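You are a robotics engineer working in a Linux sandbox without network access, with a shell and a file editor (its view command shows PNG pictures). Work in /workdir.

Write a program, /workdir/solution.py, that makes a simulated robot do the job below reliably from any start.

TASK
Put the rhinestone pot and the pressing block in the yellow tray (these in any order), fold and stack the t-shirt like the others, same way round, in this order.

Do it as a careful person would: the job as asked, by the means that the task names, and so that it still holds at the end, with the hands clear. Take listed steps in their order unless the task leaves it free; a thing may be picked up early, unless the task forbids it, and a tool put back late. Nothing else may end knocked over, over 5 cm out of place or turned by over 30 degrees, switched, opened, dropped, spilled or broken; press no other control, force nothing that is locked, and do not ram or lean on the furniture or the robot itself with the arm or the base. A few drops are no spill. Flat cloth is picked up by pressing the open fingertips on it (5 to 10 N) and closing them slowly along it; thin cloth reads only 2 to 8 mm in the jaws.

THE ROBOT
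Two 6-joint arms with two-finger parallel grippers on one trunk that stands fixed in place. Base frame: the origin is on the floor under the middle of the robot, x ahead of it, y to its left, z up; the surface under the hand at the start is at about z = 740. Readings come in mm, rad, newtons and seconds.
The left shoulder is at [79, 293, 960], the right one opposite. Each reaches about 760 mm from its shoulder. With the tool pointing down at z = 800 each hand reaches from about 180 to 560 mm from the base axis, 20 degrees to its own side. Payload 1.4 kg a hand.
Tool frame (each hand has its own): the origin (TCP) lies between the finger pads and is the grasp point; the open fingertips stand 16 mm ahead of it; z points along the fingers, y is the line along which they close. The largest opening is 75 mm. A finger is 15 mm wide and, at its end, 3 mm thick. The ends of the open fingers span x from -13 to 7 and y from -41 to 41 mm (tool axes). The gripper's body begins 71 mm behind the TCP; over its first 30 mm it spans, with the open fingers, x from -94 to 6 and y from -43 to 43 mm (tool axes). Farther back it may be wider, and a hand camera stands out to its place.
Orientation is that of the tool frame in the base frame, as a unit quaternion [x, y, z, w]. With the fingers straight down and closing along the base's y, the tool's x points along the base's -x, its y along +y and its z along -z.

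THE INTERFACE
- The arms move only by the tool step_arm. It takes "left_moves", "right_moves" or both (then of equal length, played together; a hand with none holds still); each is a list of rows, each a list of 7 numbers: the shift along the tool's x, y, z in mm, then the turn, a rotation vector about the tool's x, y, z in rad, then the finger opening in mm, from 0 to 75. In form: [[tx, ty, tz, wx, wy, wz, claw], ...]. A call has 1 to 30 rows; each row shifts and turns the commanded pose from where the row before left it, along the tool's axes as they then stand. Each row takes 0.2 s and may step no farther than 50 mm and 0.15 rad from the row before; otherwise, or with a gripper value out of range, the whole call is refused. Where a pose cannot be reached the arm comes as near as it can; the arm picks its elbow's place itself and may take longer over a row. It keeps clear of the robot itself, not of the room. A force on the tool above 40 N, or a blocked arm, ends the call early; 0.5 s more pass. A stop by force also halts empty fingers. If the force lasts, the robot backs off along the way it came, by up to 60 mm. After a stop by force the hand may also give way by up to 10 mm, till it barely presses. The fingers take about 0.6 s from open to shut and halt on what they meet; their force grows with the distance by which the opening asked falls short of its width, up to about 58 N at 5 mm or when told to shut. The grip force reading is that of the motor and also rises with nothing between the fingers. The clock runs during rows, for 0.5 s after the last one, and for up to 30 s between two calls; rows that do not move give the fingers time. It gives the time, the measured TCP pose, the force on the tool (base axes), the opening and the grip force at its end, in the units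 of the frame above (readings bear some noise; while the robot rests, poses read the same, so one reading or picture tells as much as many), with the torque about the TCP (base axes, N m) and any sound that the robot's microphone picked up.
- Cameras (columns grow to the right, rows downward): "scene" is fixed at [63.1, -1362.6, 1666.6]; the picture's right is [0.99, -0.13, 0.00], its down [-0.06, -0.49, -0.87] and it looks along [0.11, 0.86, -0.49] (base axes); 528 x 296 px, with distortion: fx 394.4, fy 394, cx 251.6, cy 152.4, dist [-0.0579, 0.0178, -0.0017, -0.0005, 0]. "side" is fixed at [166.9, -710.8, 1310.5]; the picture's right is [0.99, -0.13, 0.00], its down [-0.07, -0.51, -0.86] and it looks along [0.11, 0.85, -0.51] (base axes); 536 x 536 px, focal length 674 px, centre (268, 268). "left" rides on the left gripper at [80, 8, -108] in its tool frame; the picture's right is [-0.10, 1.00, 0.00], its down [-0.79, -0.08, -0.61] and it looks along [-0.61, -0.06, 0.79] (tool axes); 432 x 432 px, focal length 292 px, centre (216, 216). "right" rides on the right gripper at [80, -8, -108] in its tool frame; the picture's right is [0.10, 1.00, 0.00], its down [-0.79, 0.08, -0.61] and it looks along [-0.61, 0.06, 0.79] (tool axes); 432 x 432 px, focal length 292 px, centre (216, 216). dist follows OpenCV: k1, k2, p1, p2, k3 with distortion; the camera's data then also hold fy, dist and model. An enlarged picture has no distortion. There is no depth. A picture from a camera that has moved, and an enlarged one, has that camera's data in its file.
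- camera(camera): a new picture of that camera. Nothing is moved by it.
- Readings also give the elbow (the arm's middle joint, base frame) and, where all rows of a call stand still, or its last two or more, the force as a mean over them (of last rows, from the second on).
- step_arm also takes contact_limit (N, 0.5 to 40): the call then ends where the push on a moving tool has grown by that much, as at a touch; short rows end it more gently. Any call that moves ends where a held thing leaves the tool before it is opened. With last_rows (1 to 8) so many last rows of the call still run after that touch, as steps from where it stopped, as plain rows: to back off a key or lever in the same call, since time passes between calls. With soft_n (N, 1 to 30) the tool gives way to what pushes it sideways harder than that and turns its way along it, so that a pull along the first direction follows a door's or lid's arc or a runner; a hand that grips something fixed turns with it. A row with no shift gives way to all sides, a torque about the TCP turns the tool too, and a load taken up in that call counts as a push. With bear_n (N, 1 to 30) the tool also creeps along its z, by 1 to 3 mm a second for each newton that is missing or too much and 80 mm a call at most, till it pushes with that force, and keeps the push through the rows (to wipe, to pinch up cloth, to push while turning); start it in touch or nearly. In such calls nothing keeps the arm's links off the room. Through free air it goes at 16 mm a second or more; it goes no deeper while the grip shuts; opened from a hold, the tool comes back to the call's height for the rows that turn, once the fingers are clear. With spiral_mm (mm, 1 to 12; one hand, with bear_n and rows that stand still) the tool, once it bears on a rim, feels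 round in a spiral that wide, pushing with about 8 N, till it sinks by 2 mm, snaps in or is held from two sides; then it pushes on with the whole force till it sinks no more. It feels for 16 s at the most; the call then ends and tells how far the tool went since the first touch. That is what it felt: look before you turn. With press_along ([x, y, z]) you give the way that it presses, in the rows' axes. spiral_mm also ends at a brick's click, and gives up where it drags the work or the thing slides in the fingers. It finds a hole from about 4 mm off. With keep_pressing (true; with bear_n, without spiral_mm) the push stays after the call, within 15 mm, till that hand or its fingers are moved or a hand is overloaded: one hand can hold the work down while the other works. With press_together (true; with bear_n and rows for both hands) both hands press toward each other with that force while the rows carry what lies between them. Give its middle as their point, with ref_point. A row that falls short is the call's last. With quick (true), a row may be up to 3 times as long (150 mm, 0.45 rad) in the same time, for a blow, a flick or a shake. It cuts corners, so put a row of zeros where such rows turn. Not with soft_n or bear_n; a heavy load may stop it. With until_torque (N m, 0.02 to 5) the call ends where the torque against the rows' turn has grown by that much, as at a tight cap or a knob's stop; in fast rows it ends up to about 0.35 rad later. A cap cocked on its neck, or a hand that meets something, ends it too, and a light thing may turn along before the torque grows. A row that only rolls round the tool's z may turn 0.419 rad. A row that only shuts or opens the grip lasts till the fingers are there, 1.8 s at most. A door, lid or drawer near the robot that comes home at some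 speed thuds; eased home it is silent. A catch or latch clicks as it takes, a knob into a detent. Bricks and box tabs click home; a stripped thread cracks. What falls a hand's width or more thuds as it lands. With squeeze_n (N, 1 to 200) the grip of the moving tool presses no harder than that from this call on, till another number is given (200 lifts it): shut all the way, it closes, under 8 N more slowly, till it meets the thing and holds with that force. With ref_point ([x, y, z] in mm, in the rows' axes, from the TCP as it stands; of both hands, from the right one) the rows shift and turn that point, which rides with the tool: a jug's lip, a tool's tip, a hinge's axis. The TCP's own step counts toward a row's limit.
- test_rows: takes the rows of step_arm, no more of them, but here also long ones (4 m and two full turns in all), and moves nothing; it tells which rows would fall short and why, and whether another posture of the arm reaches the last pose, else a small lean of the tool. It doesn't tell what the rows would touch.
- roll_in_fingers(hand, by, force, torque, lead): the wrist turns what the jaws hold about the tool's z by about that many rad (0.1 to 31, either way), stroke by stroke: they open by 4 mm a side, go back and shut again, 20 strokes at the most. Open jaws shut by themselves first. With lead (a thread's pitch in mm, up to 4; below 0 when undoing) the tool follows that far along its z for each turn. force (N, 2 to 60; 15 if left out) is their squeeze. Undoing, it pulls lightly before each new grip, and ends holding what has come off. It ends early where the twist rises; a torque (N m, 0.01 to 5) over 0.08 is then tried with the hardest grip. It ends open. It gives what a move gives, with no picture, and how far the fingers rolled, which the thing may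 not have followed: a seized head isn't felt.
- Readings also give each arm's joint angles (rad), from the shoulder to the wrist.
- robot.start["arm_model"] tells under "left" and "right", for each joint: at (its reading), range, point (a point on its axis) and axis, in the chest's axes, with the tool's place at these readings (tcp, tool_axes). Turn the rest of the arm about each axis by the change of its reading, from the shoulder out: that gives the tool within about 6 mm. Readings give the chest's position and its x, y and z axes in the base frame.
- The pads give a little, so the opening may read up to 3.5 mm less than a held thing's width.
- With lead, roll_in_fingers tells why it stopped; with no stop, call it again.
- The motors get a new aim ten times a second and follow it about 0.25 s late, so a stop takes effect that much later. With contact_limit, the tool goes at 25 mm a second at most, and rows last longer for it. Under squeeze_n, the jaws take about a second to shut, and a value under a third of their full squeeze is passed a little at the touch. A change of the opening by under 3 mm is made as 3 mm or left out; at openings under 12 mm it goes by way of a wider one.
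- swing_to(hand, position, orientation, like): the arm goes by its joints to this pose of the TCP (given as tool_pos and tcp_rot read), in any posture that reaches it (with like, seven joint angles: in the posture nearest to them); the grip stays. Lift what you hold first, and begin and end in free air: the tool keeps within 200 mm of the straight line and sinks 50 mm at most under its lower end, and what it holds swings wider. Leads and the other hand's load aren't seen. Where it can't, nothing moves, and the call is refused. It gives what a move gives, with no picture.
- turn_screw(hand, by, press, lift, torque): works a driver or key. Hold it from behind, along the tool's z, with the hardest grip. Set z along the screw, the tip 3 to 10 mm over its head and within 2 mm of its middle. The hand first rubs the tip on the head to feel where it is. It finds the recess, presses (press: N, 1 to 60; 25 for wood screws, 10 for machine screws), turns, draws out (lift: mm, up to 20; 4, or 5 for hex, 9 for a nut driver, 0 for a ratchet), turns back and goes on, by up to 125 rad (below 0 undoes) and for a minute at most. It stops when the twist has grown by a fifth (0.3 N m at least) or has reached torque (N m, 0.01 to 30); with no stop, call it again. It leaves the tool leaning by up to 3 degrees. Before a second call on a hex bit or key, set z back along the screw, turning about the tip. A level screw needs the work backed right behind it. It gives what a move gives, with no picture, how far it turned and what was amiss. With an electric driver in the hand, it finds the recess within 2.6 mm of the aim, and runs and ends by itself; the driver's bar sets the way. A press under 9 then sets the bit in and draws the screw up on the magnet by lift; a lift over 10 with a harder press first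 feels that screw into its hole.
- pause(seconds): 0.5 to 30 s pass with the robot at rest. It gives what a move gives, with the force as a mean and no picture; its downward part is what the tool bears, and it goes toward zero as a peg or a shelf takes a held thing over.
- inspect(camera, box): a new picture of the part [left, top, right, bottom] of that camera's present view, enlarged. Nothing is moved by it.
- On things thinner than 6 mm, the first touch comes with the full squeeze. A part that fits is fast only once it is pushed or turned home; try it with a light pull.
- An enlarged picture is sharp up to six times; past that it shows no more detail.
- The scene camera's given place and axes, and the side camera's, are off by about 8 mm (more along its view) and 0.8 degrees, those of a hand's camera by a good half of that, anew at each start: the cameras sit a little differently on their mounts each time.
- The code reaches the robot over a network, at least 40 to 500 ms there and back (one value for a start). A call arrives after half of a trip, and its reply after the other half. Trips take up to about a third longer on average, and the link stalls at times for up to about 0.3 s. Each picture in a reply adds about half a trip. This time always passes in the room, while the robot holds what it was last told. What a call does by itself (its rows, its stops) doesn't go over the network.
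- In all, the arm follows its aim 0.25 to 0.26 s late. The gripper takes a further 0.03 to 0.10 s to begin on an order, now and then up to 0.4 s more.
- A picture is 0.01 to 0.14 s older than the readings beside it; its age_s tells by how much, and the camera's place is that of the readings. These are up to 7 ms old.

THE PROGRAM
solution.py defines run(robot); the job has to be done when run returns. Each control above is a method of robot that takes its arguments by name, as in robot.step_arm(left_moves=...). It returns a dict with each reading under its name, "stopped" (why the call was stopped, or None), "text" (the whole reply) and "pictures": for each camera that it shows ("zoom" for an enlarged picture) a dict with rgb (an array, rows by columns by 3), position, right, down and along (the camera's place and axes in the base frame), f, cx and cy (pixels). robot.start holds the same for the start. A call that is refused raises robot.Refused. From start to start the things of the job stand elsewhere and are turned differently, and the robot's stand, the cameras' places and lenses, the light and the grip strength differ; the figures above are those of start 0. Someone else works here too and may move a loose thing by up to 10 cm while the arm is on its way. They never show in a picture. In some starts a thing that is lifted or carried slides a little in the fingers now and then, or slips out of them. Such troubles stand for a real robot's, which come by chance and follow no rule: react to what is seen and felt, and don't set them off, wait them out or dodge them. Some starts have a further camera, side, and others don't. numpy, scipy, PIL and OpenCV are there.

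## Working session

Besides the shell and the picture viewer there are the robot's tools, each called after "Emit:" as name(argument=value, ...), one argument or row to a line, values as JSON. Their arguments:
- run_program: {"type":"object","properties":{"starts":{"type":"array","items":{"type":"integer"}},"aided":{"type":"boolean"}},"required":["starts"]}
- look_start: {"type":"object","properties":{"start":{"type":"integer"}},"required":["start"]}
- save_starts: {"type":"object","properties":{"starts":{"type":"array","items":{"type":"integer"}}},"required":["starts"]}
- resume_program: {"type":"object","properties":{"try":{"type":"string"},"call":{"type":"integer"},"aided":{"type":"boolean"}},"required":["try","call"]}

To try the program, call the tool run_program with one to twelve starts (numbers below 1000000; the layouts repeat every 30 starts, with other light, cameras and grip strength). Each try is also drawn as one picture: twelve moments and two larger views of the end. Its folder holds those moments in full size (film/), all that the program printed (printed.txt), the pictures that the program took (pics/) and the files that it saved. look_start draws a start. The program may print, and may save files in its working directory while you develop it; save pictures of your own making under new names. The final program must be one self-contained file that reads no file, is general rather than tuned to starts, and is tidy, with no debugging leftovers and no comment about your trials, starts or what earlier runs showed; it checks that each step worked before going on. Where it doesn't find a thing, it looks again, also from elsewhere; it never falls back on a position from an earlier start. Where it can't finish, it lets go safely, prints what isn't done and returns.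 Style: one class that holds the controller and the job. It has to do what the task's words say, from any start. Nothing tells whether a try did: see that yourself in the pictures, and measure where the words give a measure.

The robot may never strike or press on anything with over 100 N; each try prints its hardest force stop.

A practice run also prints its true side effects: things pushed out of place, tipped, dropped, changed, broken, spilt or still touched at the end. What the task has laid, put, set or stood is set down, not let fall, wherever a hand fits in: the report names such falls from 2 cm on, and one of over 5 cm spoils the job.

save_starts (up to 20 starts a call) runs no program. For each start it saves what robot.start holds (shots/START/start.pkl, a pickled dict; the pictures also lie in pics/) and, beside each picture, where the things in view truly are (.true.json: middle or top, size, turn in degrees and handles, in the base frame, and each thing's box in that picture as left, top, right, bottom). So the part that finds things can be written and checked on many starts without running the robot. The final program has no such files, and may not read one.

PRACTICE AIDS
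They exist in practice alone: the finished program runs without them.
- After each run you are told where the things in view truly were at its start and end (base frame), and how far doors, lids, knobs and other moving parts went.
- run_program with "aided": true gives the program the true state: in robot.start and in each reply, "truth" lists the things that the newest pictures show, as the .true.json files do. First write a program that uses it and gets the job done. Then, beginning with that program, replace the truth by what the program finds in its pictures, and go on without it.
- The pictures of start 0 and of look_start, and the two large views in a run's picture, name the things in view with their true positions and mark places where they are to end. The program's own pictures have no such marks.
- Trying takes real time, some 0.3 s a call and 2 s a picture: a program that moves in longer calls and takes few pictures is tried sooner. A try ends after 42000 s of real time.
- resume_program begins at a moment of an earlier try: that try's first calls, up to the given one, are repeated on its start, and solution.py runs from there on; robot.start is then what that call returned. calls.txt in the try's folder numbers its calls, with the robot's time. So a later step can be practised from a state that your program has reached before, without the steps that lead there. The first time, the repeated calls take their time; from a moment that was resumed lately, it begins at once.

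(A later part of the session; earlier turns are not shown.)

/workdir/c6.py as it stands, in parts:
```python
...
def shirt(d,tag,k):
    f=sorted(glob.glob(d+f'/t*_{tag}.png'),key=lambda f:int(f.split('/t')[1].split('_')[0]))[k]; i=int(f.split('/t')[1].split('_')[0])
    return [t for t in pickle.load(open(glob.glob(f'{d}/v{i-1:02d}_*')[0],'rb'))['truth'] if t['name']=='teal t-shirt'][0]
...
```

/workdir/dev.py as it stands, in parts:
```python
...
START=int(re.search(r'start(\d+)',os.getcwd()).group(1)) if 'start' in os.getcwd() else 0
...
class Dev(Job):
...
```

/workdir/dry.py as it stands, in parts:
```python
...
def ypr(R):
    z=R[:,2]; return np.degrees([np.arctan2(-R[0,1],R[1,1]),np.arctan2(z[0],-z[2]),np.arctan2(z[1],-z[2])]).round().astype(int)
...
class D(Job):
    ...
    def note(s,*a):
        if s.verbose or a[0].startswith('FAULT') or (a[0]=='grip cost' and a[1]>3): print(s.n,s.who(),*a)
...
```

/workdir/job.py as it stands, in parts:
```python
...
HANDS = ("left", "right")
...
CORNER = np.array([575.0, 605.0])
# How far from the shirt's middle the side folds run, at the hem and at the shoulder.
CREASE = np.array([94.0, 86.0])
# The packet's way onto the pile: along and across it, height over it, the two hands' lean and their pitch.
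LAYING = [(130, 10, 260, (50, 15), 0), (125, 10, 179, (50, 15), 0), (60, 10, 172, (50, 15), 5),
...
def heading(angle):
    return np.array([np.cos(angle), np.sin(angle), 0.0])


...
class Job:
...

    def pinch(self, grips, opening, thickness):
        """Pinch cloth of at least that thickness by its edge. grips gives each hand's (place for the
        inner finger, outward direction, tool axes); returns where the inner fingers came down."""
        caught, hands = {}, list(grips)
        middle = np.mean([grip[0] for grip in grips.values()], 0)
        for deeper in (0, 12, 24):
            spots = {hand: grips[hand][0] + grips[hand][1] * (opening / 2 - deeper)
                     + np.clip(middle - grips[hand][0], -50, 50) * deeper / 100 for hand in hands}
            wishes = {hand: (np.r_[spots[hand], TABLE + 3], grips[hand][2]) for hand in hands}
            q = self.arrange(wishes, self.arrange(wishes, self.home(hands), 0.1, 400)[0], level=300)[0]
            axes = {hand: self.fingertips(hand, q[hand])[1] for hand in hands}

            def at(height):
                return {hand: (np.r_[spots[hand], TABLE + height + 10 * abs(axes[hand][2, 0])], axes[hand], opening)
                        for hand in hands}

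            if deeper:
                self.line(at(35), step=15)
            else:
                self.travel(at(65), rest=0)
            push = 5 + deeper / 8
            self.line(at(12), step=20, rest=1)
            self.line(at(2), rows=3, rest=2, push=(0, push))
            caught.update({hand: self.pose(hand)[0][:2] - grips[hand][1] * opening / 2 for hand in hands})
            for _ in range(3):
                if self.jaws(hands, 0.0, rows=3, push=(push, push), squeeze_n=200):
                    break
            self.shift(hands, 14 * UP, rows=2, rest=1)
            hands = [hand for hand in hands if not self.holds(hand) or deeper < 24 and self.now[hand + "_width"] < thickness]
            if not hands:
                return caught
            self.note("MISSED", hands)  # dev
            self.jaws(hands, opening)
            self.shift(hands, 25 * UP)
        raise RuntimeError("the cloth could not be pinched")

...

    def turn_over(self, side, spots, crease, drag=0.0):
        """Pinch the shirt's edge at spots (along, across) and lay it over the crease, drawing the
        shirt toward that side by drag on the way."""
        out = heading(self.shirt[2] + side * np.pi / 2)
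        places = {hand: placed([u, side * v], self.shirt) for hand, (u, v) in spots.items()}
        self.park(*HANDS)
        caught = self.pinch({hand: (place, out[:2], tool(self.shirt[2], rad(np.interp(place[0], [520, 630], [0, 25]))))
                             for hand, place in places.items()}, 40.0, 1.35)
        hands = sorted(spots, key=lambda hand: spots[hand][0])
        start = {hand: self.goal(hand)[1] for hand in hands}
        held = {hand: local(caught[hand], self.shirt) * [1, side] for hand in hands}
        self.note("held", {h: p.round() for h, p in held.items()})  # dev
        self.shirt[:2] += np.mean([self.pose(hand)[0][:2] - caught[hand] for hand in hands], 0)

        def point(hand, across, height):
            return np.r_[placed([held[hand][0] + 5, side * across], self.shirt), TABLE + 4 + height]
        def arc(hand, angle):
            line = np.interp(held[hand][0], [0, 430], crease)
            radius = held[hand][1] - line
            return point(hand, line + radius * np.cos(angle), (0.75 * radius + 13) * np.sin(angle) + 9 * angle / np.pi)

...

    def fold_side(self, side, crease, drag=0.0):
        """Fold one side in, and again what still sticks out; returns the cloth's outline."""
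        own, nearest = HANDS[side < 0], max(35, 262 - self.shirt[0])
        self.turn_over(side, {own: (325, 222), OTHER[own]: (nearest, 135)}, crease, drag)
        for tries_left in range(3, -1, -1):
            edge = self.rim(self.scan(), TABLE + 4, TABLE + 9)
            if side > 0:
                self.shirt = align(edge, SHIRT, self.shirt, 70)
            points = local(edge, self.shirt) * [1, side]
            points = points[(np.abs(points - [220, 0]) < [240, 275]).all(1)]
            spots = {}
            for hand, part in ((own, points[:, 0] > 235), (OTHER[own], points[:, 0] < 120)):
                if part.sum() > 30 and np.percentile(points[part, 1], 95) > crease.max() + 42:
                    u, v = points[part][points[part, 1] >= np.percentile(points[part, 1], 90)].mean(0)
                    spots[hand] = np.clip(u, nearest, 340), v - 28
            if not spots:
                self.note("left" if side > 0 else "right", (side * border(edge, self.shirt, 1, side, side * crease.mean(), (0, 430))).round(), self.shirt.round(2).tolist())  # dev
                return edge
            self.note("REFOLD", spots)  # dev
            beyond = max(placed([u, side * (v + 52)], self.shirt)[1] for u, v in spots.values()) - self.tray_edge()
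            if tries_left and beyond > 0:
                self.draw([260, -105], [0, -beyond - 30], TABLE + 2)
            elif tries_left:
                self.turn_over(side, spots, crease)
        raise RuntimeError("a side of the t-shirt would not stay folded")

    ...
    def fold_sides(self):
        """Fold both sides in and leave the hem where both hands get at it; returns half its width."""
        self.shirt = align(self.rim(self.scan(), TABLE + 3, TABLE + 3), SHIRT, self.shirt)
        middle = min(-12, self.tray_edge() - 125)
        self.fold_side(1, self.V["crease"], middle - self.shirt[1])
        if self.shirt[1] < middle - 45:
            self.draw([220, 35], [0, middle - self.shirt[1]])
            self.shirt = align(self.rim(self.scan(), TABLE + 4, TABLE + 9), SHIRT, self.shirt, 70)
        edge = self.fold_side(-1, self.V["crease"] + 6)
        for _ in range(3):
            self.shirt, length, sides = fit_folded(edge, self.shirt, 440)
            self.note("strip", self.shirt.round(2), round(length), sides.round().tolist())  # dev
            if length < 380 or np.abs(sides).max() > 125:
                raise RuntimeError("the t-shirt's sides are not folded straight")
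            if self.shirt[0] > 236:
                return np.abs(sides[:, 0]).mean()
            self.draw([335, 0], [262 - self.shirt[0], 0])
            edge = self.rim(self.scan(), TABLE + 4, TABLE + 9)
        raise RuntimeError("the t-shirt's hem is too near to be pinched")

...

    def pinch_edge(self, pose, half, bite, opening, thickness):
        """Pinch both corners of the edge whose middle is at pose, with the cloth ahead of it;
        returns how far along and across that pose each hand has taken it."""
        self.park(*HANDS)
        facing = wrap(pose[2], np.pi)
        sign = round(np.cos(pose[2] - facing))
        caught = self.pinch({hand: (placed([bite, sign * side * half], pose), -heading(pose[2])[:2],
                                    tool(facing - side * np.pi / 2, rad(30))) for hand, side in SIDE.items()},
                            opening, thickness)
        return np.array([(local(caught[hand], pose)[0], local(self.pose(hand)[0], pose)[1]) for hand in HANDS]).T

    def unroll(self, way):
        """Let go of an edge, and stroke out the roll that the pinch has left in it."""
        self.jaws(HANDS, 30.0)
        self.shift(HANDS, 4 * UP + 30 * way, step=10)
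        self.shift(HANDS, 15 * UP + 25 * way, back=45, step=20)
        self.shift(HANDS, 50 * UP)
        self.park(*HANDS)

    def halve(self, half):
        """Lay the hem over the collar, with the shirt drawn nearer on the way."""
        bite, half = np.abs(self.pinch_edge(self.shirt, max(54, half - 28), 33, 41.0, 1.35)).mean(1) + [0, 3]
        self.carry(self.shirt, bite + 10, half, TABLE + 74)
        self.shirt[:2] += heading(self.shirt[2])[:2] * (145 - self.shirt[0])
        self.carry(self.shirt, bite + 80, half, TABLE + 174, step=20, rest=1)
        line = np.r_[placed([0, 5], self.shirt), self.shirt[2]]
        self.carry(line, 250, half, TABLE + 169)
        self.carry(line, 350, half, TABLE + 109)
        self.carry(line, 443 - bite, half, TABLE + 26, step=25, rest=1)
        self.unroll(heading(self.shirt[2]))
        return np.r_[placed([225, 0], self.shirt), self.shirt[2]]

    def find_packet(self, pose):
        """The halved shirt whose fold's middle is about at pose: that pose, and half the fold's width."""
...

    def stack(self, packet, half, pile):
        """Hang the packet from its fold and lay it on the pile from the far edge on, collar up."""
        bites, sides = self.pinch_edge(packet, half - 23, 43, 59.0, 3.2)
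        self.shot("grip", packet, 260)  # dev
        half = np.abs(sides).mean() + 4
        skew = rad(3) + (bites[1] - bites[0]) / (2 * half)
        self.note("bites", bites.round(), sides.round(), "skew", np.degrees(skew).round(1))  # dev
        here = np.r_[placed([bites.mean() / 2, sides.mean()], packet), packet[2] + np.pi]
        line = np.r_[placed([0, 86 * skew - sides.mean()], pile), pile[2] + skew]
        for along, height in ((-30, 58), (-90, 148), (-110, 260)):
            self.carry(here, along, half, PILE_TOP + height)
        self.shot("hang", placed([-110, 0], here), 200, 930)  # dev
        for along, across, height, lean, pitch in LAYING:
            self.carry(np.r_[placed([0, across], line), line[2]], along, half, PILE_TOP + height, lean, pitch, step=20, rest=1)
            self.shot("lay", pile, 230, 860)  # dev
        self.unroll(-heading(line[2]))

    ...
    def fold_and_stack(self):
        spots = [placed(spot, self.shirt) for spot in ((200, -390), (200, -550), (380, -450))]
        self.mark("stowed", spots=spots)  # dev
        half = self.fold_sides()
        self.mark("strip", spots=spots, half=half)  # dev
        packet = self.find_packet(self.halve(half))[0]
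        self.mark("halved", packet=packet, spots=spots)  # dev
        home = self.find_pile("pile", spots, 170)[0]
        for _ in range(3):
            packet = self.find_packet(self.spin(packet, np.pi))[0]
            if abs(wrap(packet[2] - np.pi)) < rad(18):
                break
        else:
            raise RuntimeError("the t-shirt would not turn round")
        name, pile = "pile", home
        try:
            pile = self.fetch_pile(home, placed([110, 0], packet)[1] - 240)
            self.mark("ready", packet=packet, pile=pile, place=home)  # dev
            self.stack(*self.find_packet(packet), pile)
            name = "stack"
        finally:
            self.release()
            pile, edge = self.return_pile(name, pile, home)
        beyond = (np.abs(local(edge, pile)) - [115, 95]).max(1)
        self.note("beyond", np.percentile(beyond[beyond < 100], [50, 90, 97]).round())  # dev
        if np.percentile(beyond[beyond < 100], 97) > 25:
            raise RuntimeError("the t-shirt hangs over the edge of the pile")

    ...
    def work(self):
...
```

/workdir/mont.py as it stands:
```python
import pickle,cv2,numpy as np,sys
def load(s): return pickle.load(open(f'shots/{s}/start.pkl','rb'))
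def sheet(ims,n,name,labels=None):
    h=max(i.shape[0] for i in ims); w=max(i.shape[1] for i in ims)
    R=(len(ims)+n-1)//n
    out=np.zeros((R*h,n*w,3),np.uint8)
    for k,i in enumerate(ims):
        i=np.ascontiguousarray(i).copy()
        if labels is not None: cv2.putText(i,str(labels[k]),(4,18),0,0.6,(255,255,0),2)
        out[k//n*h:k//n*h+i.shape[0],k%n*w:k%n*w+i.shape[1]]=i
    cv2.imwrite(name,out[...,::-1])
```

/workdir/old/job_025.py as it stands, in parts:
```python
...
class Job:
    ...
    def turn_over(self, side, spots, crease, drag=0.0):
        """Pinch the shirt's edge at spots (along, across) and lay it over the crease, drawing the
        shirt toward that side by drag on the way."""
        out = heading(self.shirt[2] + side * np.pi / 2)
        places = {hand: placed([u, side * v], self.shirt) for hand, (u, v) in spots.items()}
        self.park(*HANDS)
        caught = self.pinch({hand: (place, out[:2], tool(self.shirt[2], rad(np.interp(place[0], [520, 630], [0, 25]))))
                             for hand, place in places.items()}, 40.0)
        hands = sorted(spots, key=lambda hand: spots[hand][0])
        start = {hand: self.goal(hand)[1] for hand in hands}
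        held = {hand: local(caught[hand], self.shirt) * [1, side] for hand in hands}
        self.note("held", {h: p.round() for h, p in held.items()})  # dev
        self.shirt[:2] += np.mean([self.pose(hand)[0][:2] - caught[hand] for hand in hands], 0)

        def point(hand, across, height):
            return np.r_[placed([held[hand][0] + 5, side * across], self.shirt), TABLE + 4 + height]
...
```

View /workdir/v.png

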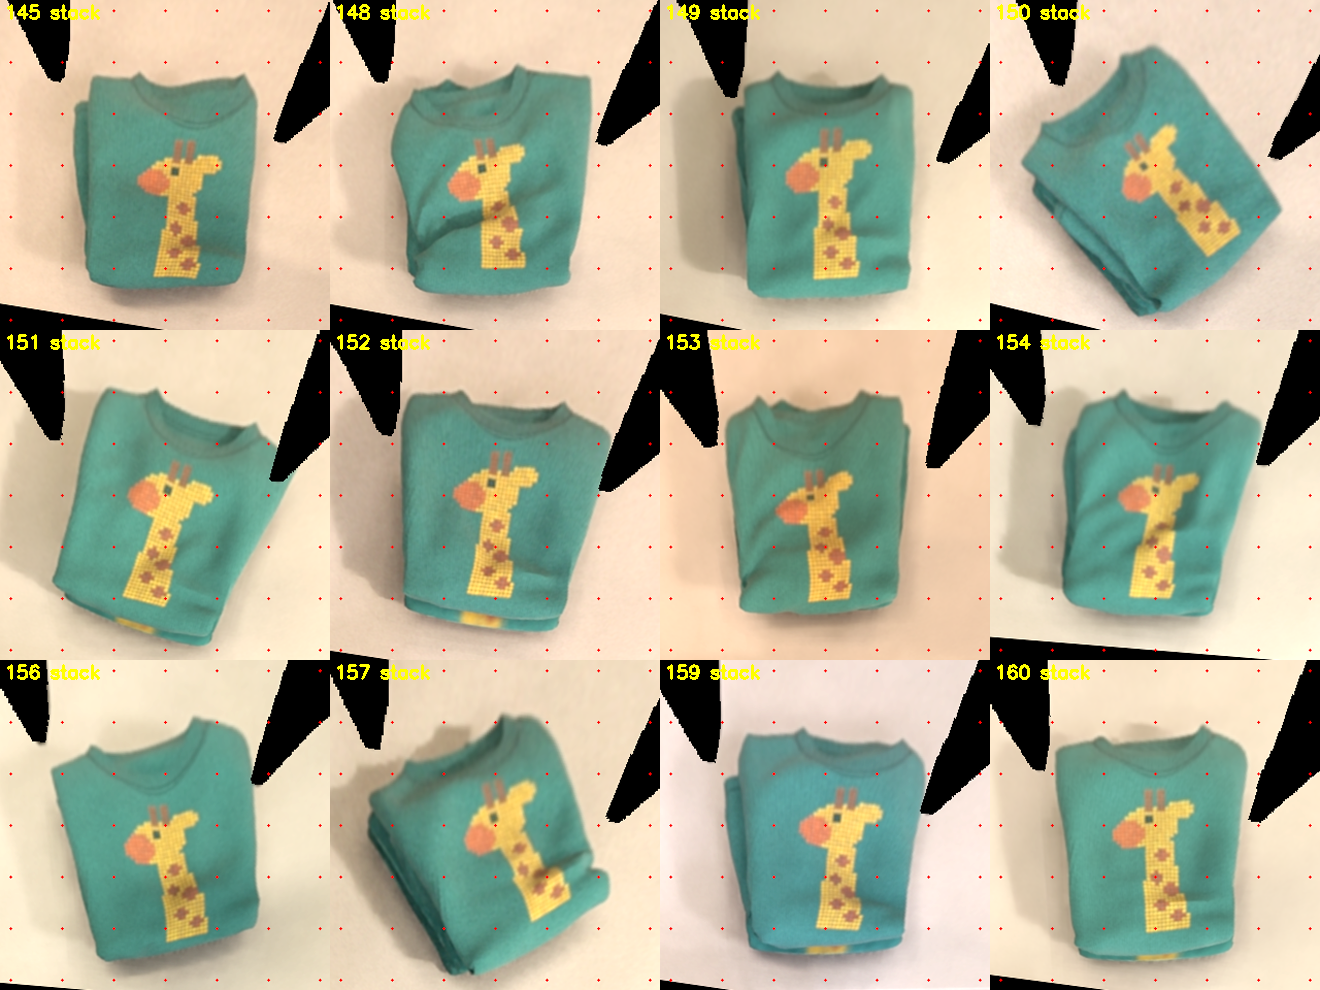

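```bash
cd /workdir && cat > c15.py <<'E'
import glob,re,sys,numpy as np
num=lambda s:[float(x) for x in re.findall(r'-?\d+\.?\d*(?:e[+-]?\d+)?',s)]
for run in map(int,sys.argv[1:]):
  for d in sorted(glob.glob(f'runs/{run:03d}_*')):
    L=open(d+'/log.txt').read().split('\n')
    i=[k for k,l in enumerate(L) if 'MARK ready' in l][0]
    P=[l for l in L[i:] if ' pinch ' in l]
    pk=[l for l in L[i:] if l.startswith('   packet')][0]
    out=d[5:].ljust(13)
    for h in 'lr':
        Q=[num(l.split('pinch '+h)[1]) for l in P if ' pinch '+h in l]
        # p(3) err(3) ypr(3) F(3) w g
        a=Q[2]; b=Q[3]; c=Q[4]
        out+=f" | {h} z{a[2]:.0f} e({a[3]:.0f},{a[4]:.0f}) t({a[7]:.0f},{a[8]:.0f}) Fz{a[11]:5.1f} ->z{b[2]:.0f} Fz{b[11]:5.1f} dx{b[0]-a[0]:3.0f} w{b[12]:.1f} {c[12]:.1f}"
    print(out,pk[9:60])
E
python c15.py 25 26 27
```

```text
025_start101  | l z751 e(-5,-2) t(0,-30) Fz  7.7 ->z751 Fz  9.4 dx -3 w8.6 7.8 | r z753 e(-3,4) t(-2,31) Fz 11.1 ->z752 Fz  8.5 dx -4 w7.8 7.3  [560.  33.] 182.0 226 [[85.0, 87.0], [-83.0, -88.0
025_start103  | l z751 e(-4,0) t(-3,-30) Fz  7.4 ->z751 Fz  8.0 dx -1 w6.1 6.0 | r z753 e(-4,3) t(1,31) Fz 10.5 ->z753 Fz  8.3 dx -3 w6.1 6.1  [550.  21.] 177.0 232 [[87.0, 89.0], [-88.0, -88.0
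025_start104  | l z748 e(-5,0) t(-3,-30) Fz  8.2 ->z748 Fz  7.5 dx -2 w7.1 6.9 | r z753 e(-3,1) t(2,30) Fz  8.6 ->z753 Fz  9.2 dx -2 w8.2 7.8  [556.  22.] 177.0 225 [[88.0, 87.0], [-91.0, -84.0
025_start110  | l z748 e(-4,-1) t(-4,-30) Fz  7.5 ->z747 Fz  8.0 dx -2 w8.6 7.8 | r z752 e(-5,6) t(2,30) Fz  8.1 ->z751 Fz  8.7 dx -1 w8.2 7.8  [542. -31.] 175.0 226 [[83.0, 85.0], [-86.0, -82.0
025_start111  | l z748 e(-3,2) t(-3,-30) Fz  5.9 ->z746 Fz  7.8 dx -1 w3.6 3.6 | r z752 e(-6,1) t(2,30) Fz  7.6 ->z752 Fz  9.2 dx -5 w8.6 8.6  [547. -14.] 176.0 227 [[84.0, 81.0], [-85.0, -79.0
025_start112  | l z746 e(-5,4) t(-6,-29) Fz  5.2 ->z745 Fz  7.1 dx -2 w8.2 8.0 | r z751 e(-3,-1) t(4,29) Fz  8.8 ->z751 Fz 10.1 dx -4 w8.2 7.8  [547.  30.] 171.0 228 [[86.0, 82.0], [-89.0, -79.0
025_start70   | l z750 e(-5,-1) t(-2,-30) Fz  6.6 ->z749 Fz  7.6 dx -2 w8.9 8.6 | r z752 e(-2,1) t(2,30) Fz  9.0 ->z752 Fz  9.6 dx -2 w7.3 6.9  [554.  23.] 177.0 233 [[86.0, 89.0], [-89.0, -86.0
025_start78   | l z745 e(-8,4) t(0,-29) Fz  7.6 ->z745 Fz  7.2 dx  5 w2.4 2.4 | r z754 e(-5,1) t(-2,30) Fz  7.9 ->z754 Fz  8.7 dx -3 w7.6 7.6  [555.   7.] 182.0 225 [[86.0, 86.0], [-94.0, -79.0
025_start79   | l z752 e(-3,-0) t(-5,-30) Fz 10.6 ->z751 Fz  9.9 dx -5 w5.8 5.8 | r z752 e(-5,2) t(3,30) Fz  6.7 ->z753 Fz  8.1 dx -1 w6.0 6.0  [549.  16.] 173.0 224 [[83.0, 83.0], [-86.0, -80.0
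025_start92   | l z745 e(-8,3) t(3,-29) Fz  8.1 ->z745 Fz  7.8 dx -4 w6.3 6.3 | r z749 e(-7,-1) t(-6,30) Fz  8.2 ->z749 Fz  9.4 dx -4 w7.5 7.4  [536.  29.] 187.0 220 [[105.0, 103.0], [-101.0, -1
025_start96   | l z748 e(-7,1) t(-2,-30) Fz  6.4 ->z748 Fz  7.4 dx -2 w8.6 8.1 | r z751 e(-3,-0) t(0,30) Fz 10.1 ->z751 Fz  8.6 dx -3 w8.0 5.3  [562.  22.] 179.0 222 [[89.0, 83.0], [-90.0, -81.0
025_start97   | l z750 e(-3,2) t(6,-29) Fz  6.0 ->z750 Fz  8.7 dx -2 w6.1 6.1 | r z754 e(-5,2) t(-8,30) Fz  6.5 ->z754 Fz  8.6 dx -3 w8.5 7.8  [551.   2.] 192.0 230 [[80.0, 86.0], [-85.0, -81.0
026_start115  | l z746 e(-4,-0) t(-4,-29) Fz  7.9 ->z747 Fz  8.5 dx -3 w4.9 4.9 | r z748 e(-8,2) t(2,30) Fz  7.3 ->z748 Fz  8.4 dx -5 w8.0 8.0  [552. -27.] 174.0 225 [[89.0, 90.0], [-90.0, -89.0
026_start116  | l z752 e(-5,-3) t(-3,-30) Fz  6.3 ->z752 Fz  7.7 dx -2 w6.1 5.8 | r z752 e(-6,5) t(1,30) Fz  6.6 ->z753 Fz  7.7 dx -2 w6.4 6.1  [552.  28.] 177.0 224 [[86.0, 89.0], [-89.0, -85.0
026_start118  | l z747 e(-7,2) t(-4,-29) Fz  5.6 ->z746 Fz  6.4 dx -4 w6.8 6.8 | r z754 e(-5,5) t(1,31) Fz 10.2 ->z754 Fz 10.0 dx -3 w6.5 6.5  [549. -19.] 176.0 223 [[92.0, 89.0], [-94.0, -87.0
026_start119  | l z750 e(-2,1) t(-1,-30) Fz  7.6 ->z748 Fz  7.5 dx -4 w6.6 6.6 | r z753 e(-6,1) t(0,30) Fz  7.3 ->z752 Fz  7.9 dx -4 w7.7 7.7  [541.  -8.] 179.0 223 [[85.0, 87.0], [-87.0, -84.0
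026_start122  | l z751 e(0,1) t(-3,-30) Fz  9.7 ->z749 Fz  9.7 dx -8 w4.7 4.7 | r z753 e(-3,3) t(1,30) Fz  9.3 ->z753 Fz  9.8 dx -3 w6.2 6.2  [548.  20.] 176.0 235 [[97.0, 93.0], [-97.0, -94.0
026_start123  | l z753 e(-2,-1) t(3,-30) Fz  6.9 ->z751 Fz  6.9 dx -3 w4.7 4.7 | r z752 e(-4,-1) t(-4,30) Fz  6.8 ->z750 Fz  7.6 dx  0 w4.2 3.9  [554.  38.] 186.0 221 [[95.0, 85.0], [-94.0, -87.0
026_start126  | l z745 e(-4,3) t(-5,-29) Fz  7.7 ->z744 Fz  6.2 dx -4 w5.1 5.1 | r z754 e(-2,1) t(4,30) Fz  8.2 ->z753 Fz  8.2 dx -3 w4.8 4.8  [553.  16.] 173.0 228 [[89.0, 89.0], [-98.0, -80.0
026_start127  | l z751 e(-6,-4) t(-4,-30) Fz  6.5 ->z750 Fz  7.3 dx -3 w6.3 6.3 | r z753 e(-7,6) t(2,30) Fz  7.9 ->z752 Fz  8.8 dx -3 w6.7 6.6  [546. -19.] 175.0 225 [[86.0, 90.0], [-91.0, -85.0
026_start129  | l z743 e(-14,8) t(-2,-29) Fz  7.9 ->z742 Fz  8.2 dx  3 w3.8 3.8 | r z757 e(-3,5) t(0,31) Fz 11.8 ->z758 Fz  9.5 dx  1 w6.5 6.2  [556.  18.] 179.0 230 [[85.0, 83.0], [-79.0, -90.0
026_start133  | l z752 e(-5,2) t(-1,-30) Fz  7.6 ->z752 Fz  8.0 dx -3 w6.0 6.0 | r z751 e(-6,-2) t(0,30) Fz  8.4 ->z752 Fz  7.9 dx -4 w7.3 7.2  [551.  25.] 179.0 224 [[84.0, 88.0], [-88.0, -85.0
026_start140  | l z747 e(-6,-2) t(-5,-30) Fz  7.8 ->z746 Fz  6.1 dx  0 w3.3 3.3 | r z753 e(-6,2) t(3,30) Fz  8.2 ->z753 Fz  9.9 dx -5 w6.9 6.8  [557. -21.] 172.0 222 [[89.0, 85.0], [-89.0, -84.0
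026_start78   | l z749 e(-3,1) t(-4,-30) Fz  7.0 ->z747 Fz  6.8 dx -6 w3.2 3.2 | r z754 e(-3,2) t(3,30) Fz  8.4 ->z754 Fz  8.9 dx -3 w6.4 6.0  [558.  -5.] 174.0 224 [[81.0, 81.0], [-80.0, -82.0
027_start145  | l z752 e(-2,2) t(-2,-30) Fz  8.0 ->z751 Fz  8.5 dx -5 w8.9 5.7 | r z746 e(-9,-0) t(0,30) Fz  7.1 ->z747 Fz  8.3 dx -5 w8.1 8.1  [549. -23.] 177.0 218 [[79.0, 84.0], [-82.0, -81.0
027_start148  | l z749 e(-2,-1) t(-3,-30) Fz  6.0 ->z748 Fz  5.6 dx -2 w2.6 2.6 | r z756 e(-4,3) t(2,31) Fz  9.9 ->z756 Fz 11.3 dx -2 w6.3 4.8  [566. -23.] 175.0 236 [[84.0, 85.0], [-86.0, -83.0
027_start149  | l z753 e(-2,-2) t(-4,-30) Fz  7.4 ->z752 Fz  9.2 dx -3 w6.7 6.4 | r z753 e(-3,1) t(3,30) Fz  8.5 ->z752 Fz  8.5 dx -4 w7.2 6.7  [544. -24.] 174.0 227 [[79.0, 83.0], [-79.0, -84.0
027_start150  | l z745 e(-5,3) t(-4,-29) Fz  6.5 ->z744 Fz  6.4 dx -5 w7.3 7.3 | r z754 e(-5,2) t(2,30) Fz  9.1 ->z754 Fz  9.0 dx -1 w5.9 5.3  [555. -10.] 175.0 240 [[85.0, 83.0], [-91.0, -77.0
027_start151  | l z751 e(-2,3) t(-4,-30) Fz  8.4 ->z750 Fz  6.7 dx -2 w6.5 6.2 | r z751 e(-4,-0) t(3,30) Fz  6.6 ->z751 Fz  7.8 dx  0 w5.9 5.7  [553.   8.] 174.0 233 [[85.0, 90.0], [-84.0, -91.0
027_start152  | l z749 e(-3,3) t(-3,-30) Fz  7.4 ->z749 Fz  9.7 dx -8 w4.0 4.0 | r z751 e(-4,1) t(1,30) Fz  7.8 ->z751 Fz 10.0 dx -3 w6.8 6.5  [561.  22.] 176.0 232 [[87.0, 94.0], [-88.0, -93.0
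027_start153  | l z750 e(-4,1) t(-2,-29) Fz  6.6 ->z748 Fz  6.4 dx -3 w7.1 7.1 | r z752 e(-8,2) t(0,30) Fz  9.3 ->z752 Fz 10.1 dx -3 w6.3 6.2  [548.  25.] 178.0 216 [[82.0, 87.0], [-86.0, -83.0
027_start154  | l z749 e(-5,0) t(-3,-30) Fz  9.7 ->z747 Fz  7.7 dx -4 w6.5 6.1 | r z752 e(-3,-2) t(1,30) Fz  8.1 ->z750 Fz  9.0 dx -3 w8.5 5.8  [552.  18.] 176.0 226 [[84.0, 83.0], [-83.0, -84.0
027_start156  | l z750 e(-6,-2) t(-3,-30) Fz  8.7 ->z749 Fz  9.5 dx -4 w6.4 6.2 | r z754 e(-4,3) t(2,30) Fz  8.3 ->z754 Fz  7.9 dx -3 w6.2 6.1  [561.  16.] 176.0 225 [[86.0, 90.0], [-92.0, -83.0
027_start157  | l z750 e(-5,-1) t(-4,-30) Fz  6.4 ->z749 Fz  6.8 dx -1 w6.3 6.3 | r z754 e(-5,3) t(3,30) Fz  7.0 ->z753 Fz  8.6 dx -3 w7.2 7.2  [543. -21.] 174.0 230 [[85.0, 82.0], [-87.0, -79.0
027_start159  | l z750 e(-4,1) t(-3,-30) Fz 10.3 ->z748 Fz  7.6 dx -7 w4.4 4.4 | r z752 e(-3,-1) t(2,30) Fz  7.8 ->z752 Fz  8.0 dx -3 w8.6 5.2  [547.   4.] 176.0 225 [[79.0, 85.0], [-85.0, -79.0
027_start160  | l z752 e(-3,2) t(-4,-30) Fz  8.1 ->z752 Fz  7.6 dx -3 w5.2 5.2 | r z753 e(-5,2) t(3,30) Fz  8.6 ->z753 Fz  8.4 dx  0 w5.9 5.8  [554.  16.] 174.0 233 [[81.0, 80.0], [-79.0, -82.0
```

```bash
cd /workdir && cp job.py old/job_027.py && python - <<'E'
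s=open('job.py').read()
def rep(a,b,n=1):
    global s
    assert s.count(a)==n,(a,s.count(a))
    s=s.replace(a,b)
rep('''# How far from the shirt's middle the side folds run, at the hem and at the shoulder.
CREASE = np.array([94.0, 86.0])
''','''# How far from the shirt's middle its left (1) and right (-1) side are folded, at the hem and at the shoulder.
CREASE = {1: np.array([84.0, 92.0]), -1: np.array([90.0, 92.0])}
''')
rep('''    def pinch(self, grips, opening, thickness):
        """Pinch cloth of at least that thickness by its edge. grips gives each hand's (place for the
        inner finger, outward direction, tool axes); returns where the inner fingers came down."""
''','''    def pinch(self, grips, opening, force=5.0):
        """Pinch cloth by its edge, deeper where too little is caught. grips gives each hand's (place for
        the inner finger, outward direction, tool axes); returns where the inner fingers came down."""
''')
rep("push = 5 + deeper / 8","push = force + deeper / 8")
rep('''self.now[hand + "_width"] < thickness]''','''self.now[hand + "_width"] < 1.35]''')
rep("for hand, place in places.items()}, 40.0, 1.35)","for hand, place in places.items()}, 40.0)")
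rep("def turn_over(self, side, spots, crease, drag=0.0):","def turn_over(self, side, spots, drag=0.0):")
rep("line = np.interp(held[hand][0], [0, 430], crease)","line = np.interp(held[hand][0], [0, 430], CREASE[side])")
rep("def fold_side(self, side, crease, drag=0.0):","def fold_side(self, side, drag=0.0):")
rep("(nearest, 135)}, crease, drag)","(nearest, 135)}, drag)")
rep("> crease.max() + 42","> CREASE[side].max() + 42")
rep("side * crease.mean()","side * CREASE[side].mean()")
rep("self.turn_over(side, spots, crease)","self.turn_over(side, spots)")
rep('self.fold_side(1, self.V["crease"], middle - self.shirt[1])','self.fold_side(1, middle - self.shirt[1])')
rep('self.fold_side(-1, self.V["crease"] + 6)','self.fold_side(-1)')
rep("def pinch_edge(self, pose, half, bite, opening, thickness):","def pinch_edge(self, pose, half, bite, opening, force):")
rep("""                            opening, thickness)""","""                            opening, force)""")
rep("33, 41.0, 1.35))","33, 41.0, 5.0))")
rep('''    def stack(self, packet, half, pile):
        """Hang the packet from its fold and lay it on the pile from the far edge on, collar up."""
        bites, sides = self.pinch_edge(packet, half - 23, 43, 59.0, 3.2)
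''','''    def pinch_fold(self, packet):
        """Pinch both corners of the packet's fold, and both anew where one has not all its layers."""
        for tries_left in range(2, -1, -1):
            packet, half = self.find_packet(packet)
            bites, sides = self.pinch_edge(packet, half - 23, 43, 59.0, 7.4 - 0.8 * tries_left)
            if self.V.get("thin") and tries_left == 2: self.now["left_width"] = 2.0  # dev
            if min(self.now[hand + "_width"] for hand in HANDS) > 3 or not tries_left:
                return packet, bites, sides
            self.note("THIN")  # dev
            self.unroll(-heading(packet[2]))

    def stack(self, packet, pile):
        """Hang the packet from its fold and lay it on the pile from the far edge on, collar up."""
        packet, bites, sides = self.pinch_fold(packet)
''')
rep("self.stack(*self.find_packet(packet), pile)","self.stack(packet, pile)")
open('job.py','w').write(s)
E
cat > t.py <<'E'
STARTS=[161,162,163,164,165,166,167,168,169,170,175,178]
def run(robot):
    k=STARTS.index(START)
    Dev.V=dict(thin=k%3==0)
    d=Dev(robot); d.note(Dev.V)
    try: d.work()
    except Exception: d.note(traceback.format_exc()); print('CRASH')
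E
cat job.py dev.py t.py > solution.py && python -c "import solution" && python -m pyflakes job.py 2>&1 | head; cat dry.py | head -40
```

```text
python3.13: No module named pyflakes
import sys,pickle,json,glob,numpy as np,time
from job import *
from mont import load
np.set_printoptions(suppress=True,linewidth=200)
PILES=pickle.load(open('piles.pkl','rb'))
def ypr(R):
    z=R[:,2]; return np.degrees([np.arctan2(-R[0,1],R[1,1]),np.arctan2(z[0],-z[2]),np.arctan2(z[1],-z[2])]).round().astype(int)
class Rob:
    Refused=KeyError
    def __init__(s,n): s.start=load(n)
import job
job.neckline=lambda *a:COL
COL=float(__import__('os').environ.get('COL',20))
def edges(poly,pose):
    p,n=outline_points(poly); return np.c_[placed(p,pose),placed(n,pose*[0,0,1])]
class D(Job):
    V=dict(crease=np.array([82.,90.]),opening=60.,hem=448,inset=22,bite=44,taut=5,tol=-1,over=5,z=8,push=4.); verbose=False; truth=[]
    def where(s,T): pass
    def __init__(s,n):
        super().__init__(Rob(n)); T={}
        for f in glob.glob(f'shots/{n}/pics/*.true.json'):
            for t in json.load(open(f))['things']:
                if 'centre' in t: T[t['name']]=t
        c=T['teal t-shirt']['centre']; s.true=dict(shirt=np.array([c[0]-231,c[1],0.]))
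        for k,name,d in (('tray','yellow tray',(275,338)),('pot','rhinestone pot',(100,400)),('block','pressing block',(100,260))):
            t=T.get(name); s.true[k]=np.r_[t['centre'][:2],wrap(rad(t['yaw']+90*(k=='tray')),np.pi)] if t else np.r_[s.true['shirt'][:2]+d,0]
        p=PILES.get(n,(460,-500,0)); s.true['pile']=np.r_[p[:2],rad(p[2])]; s.poly=SHIRT; s.cur=None; s.n=n
    def who(s):
        import inspect
        return [f.function for f in inspect.stack(0)[2:8] if f.function not in('follow','line','travel','send','shift','jaws','note','carry')][0]
    def note(s,*a):
        if s.verbose or a[0].startswith('FAULT') or (a[0]=='grip cost' and a[1]>3): print(s.n,s.who(),*a)
    def shot(s,*a): pass
    def mosaic(s,*a): pass
    def mark(s,*a,**k): pass
    def survey(s):
        s.shirt=s.true['shirt'].copy(); x,y=s.shirt[:2]+CORNER
        s.blocks["back wall"] = np.array([x + 500, y, 0]), (500, 3000), 3000
        s.blocks["side wall"] = np.array([x, y + 500, 0]), (3000, 500), 3000
    def look(s,h): return h
```

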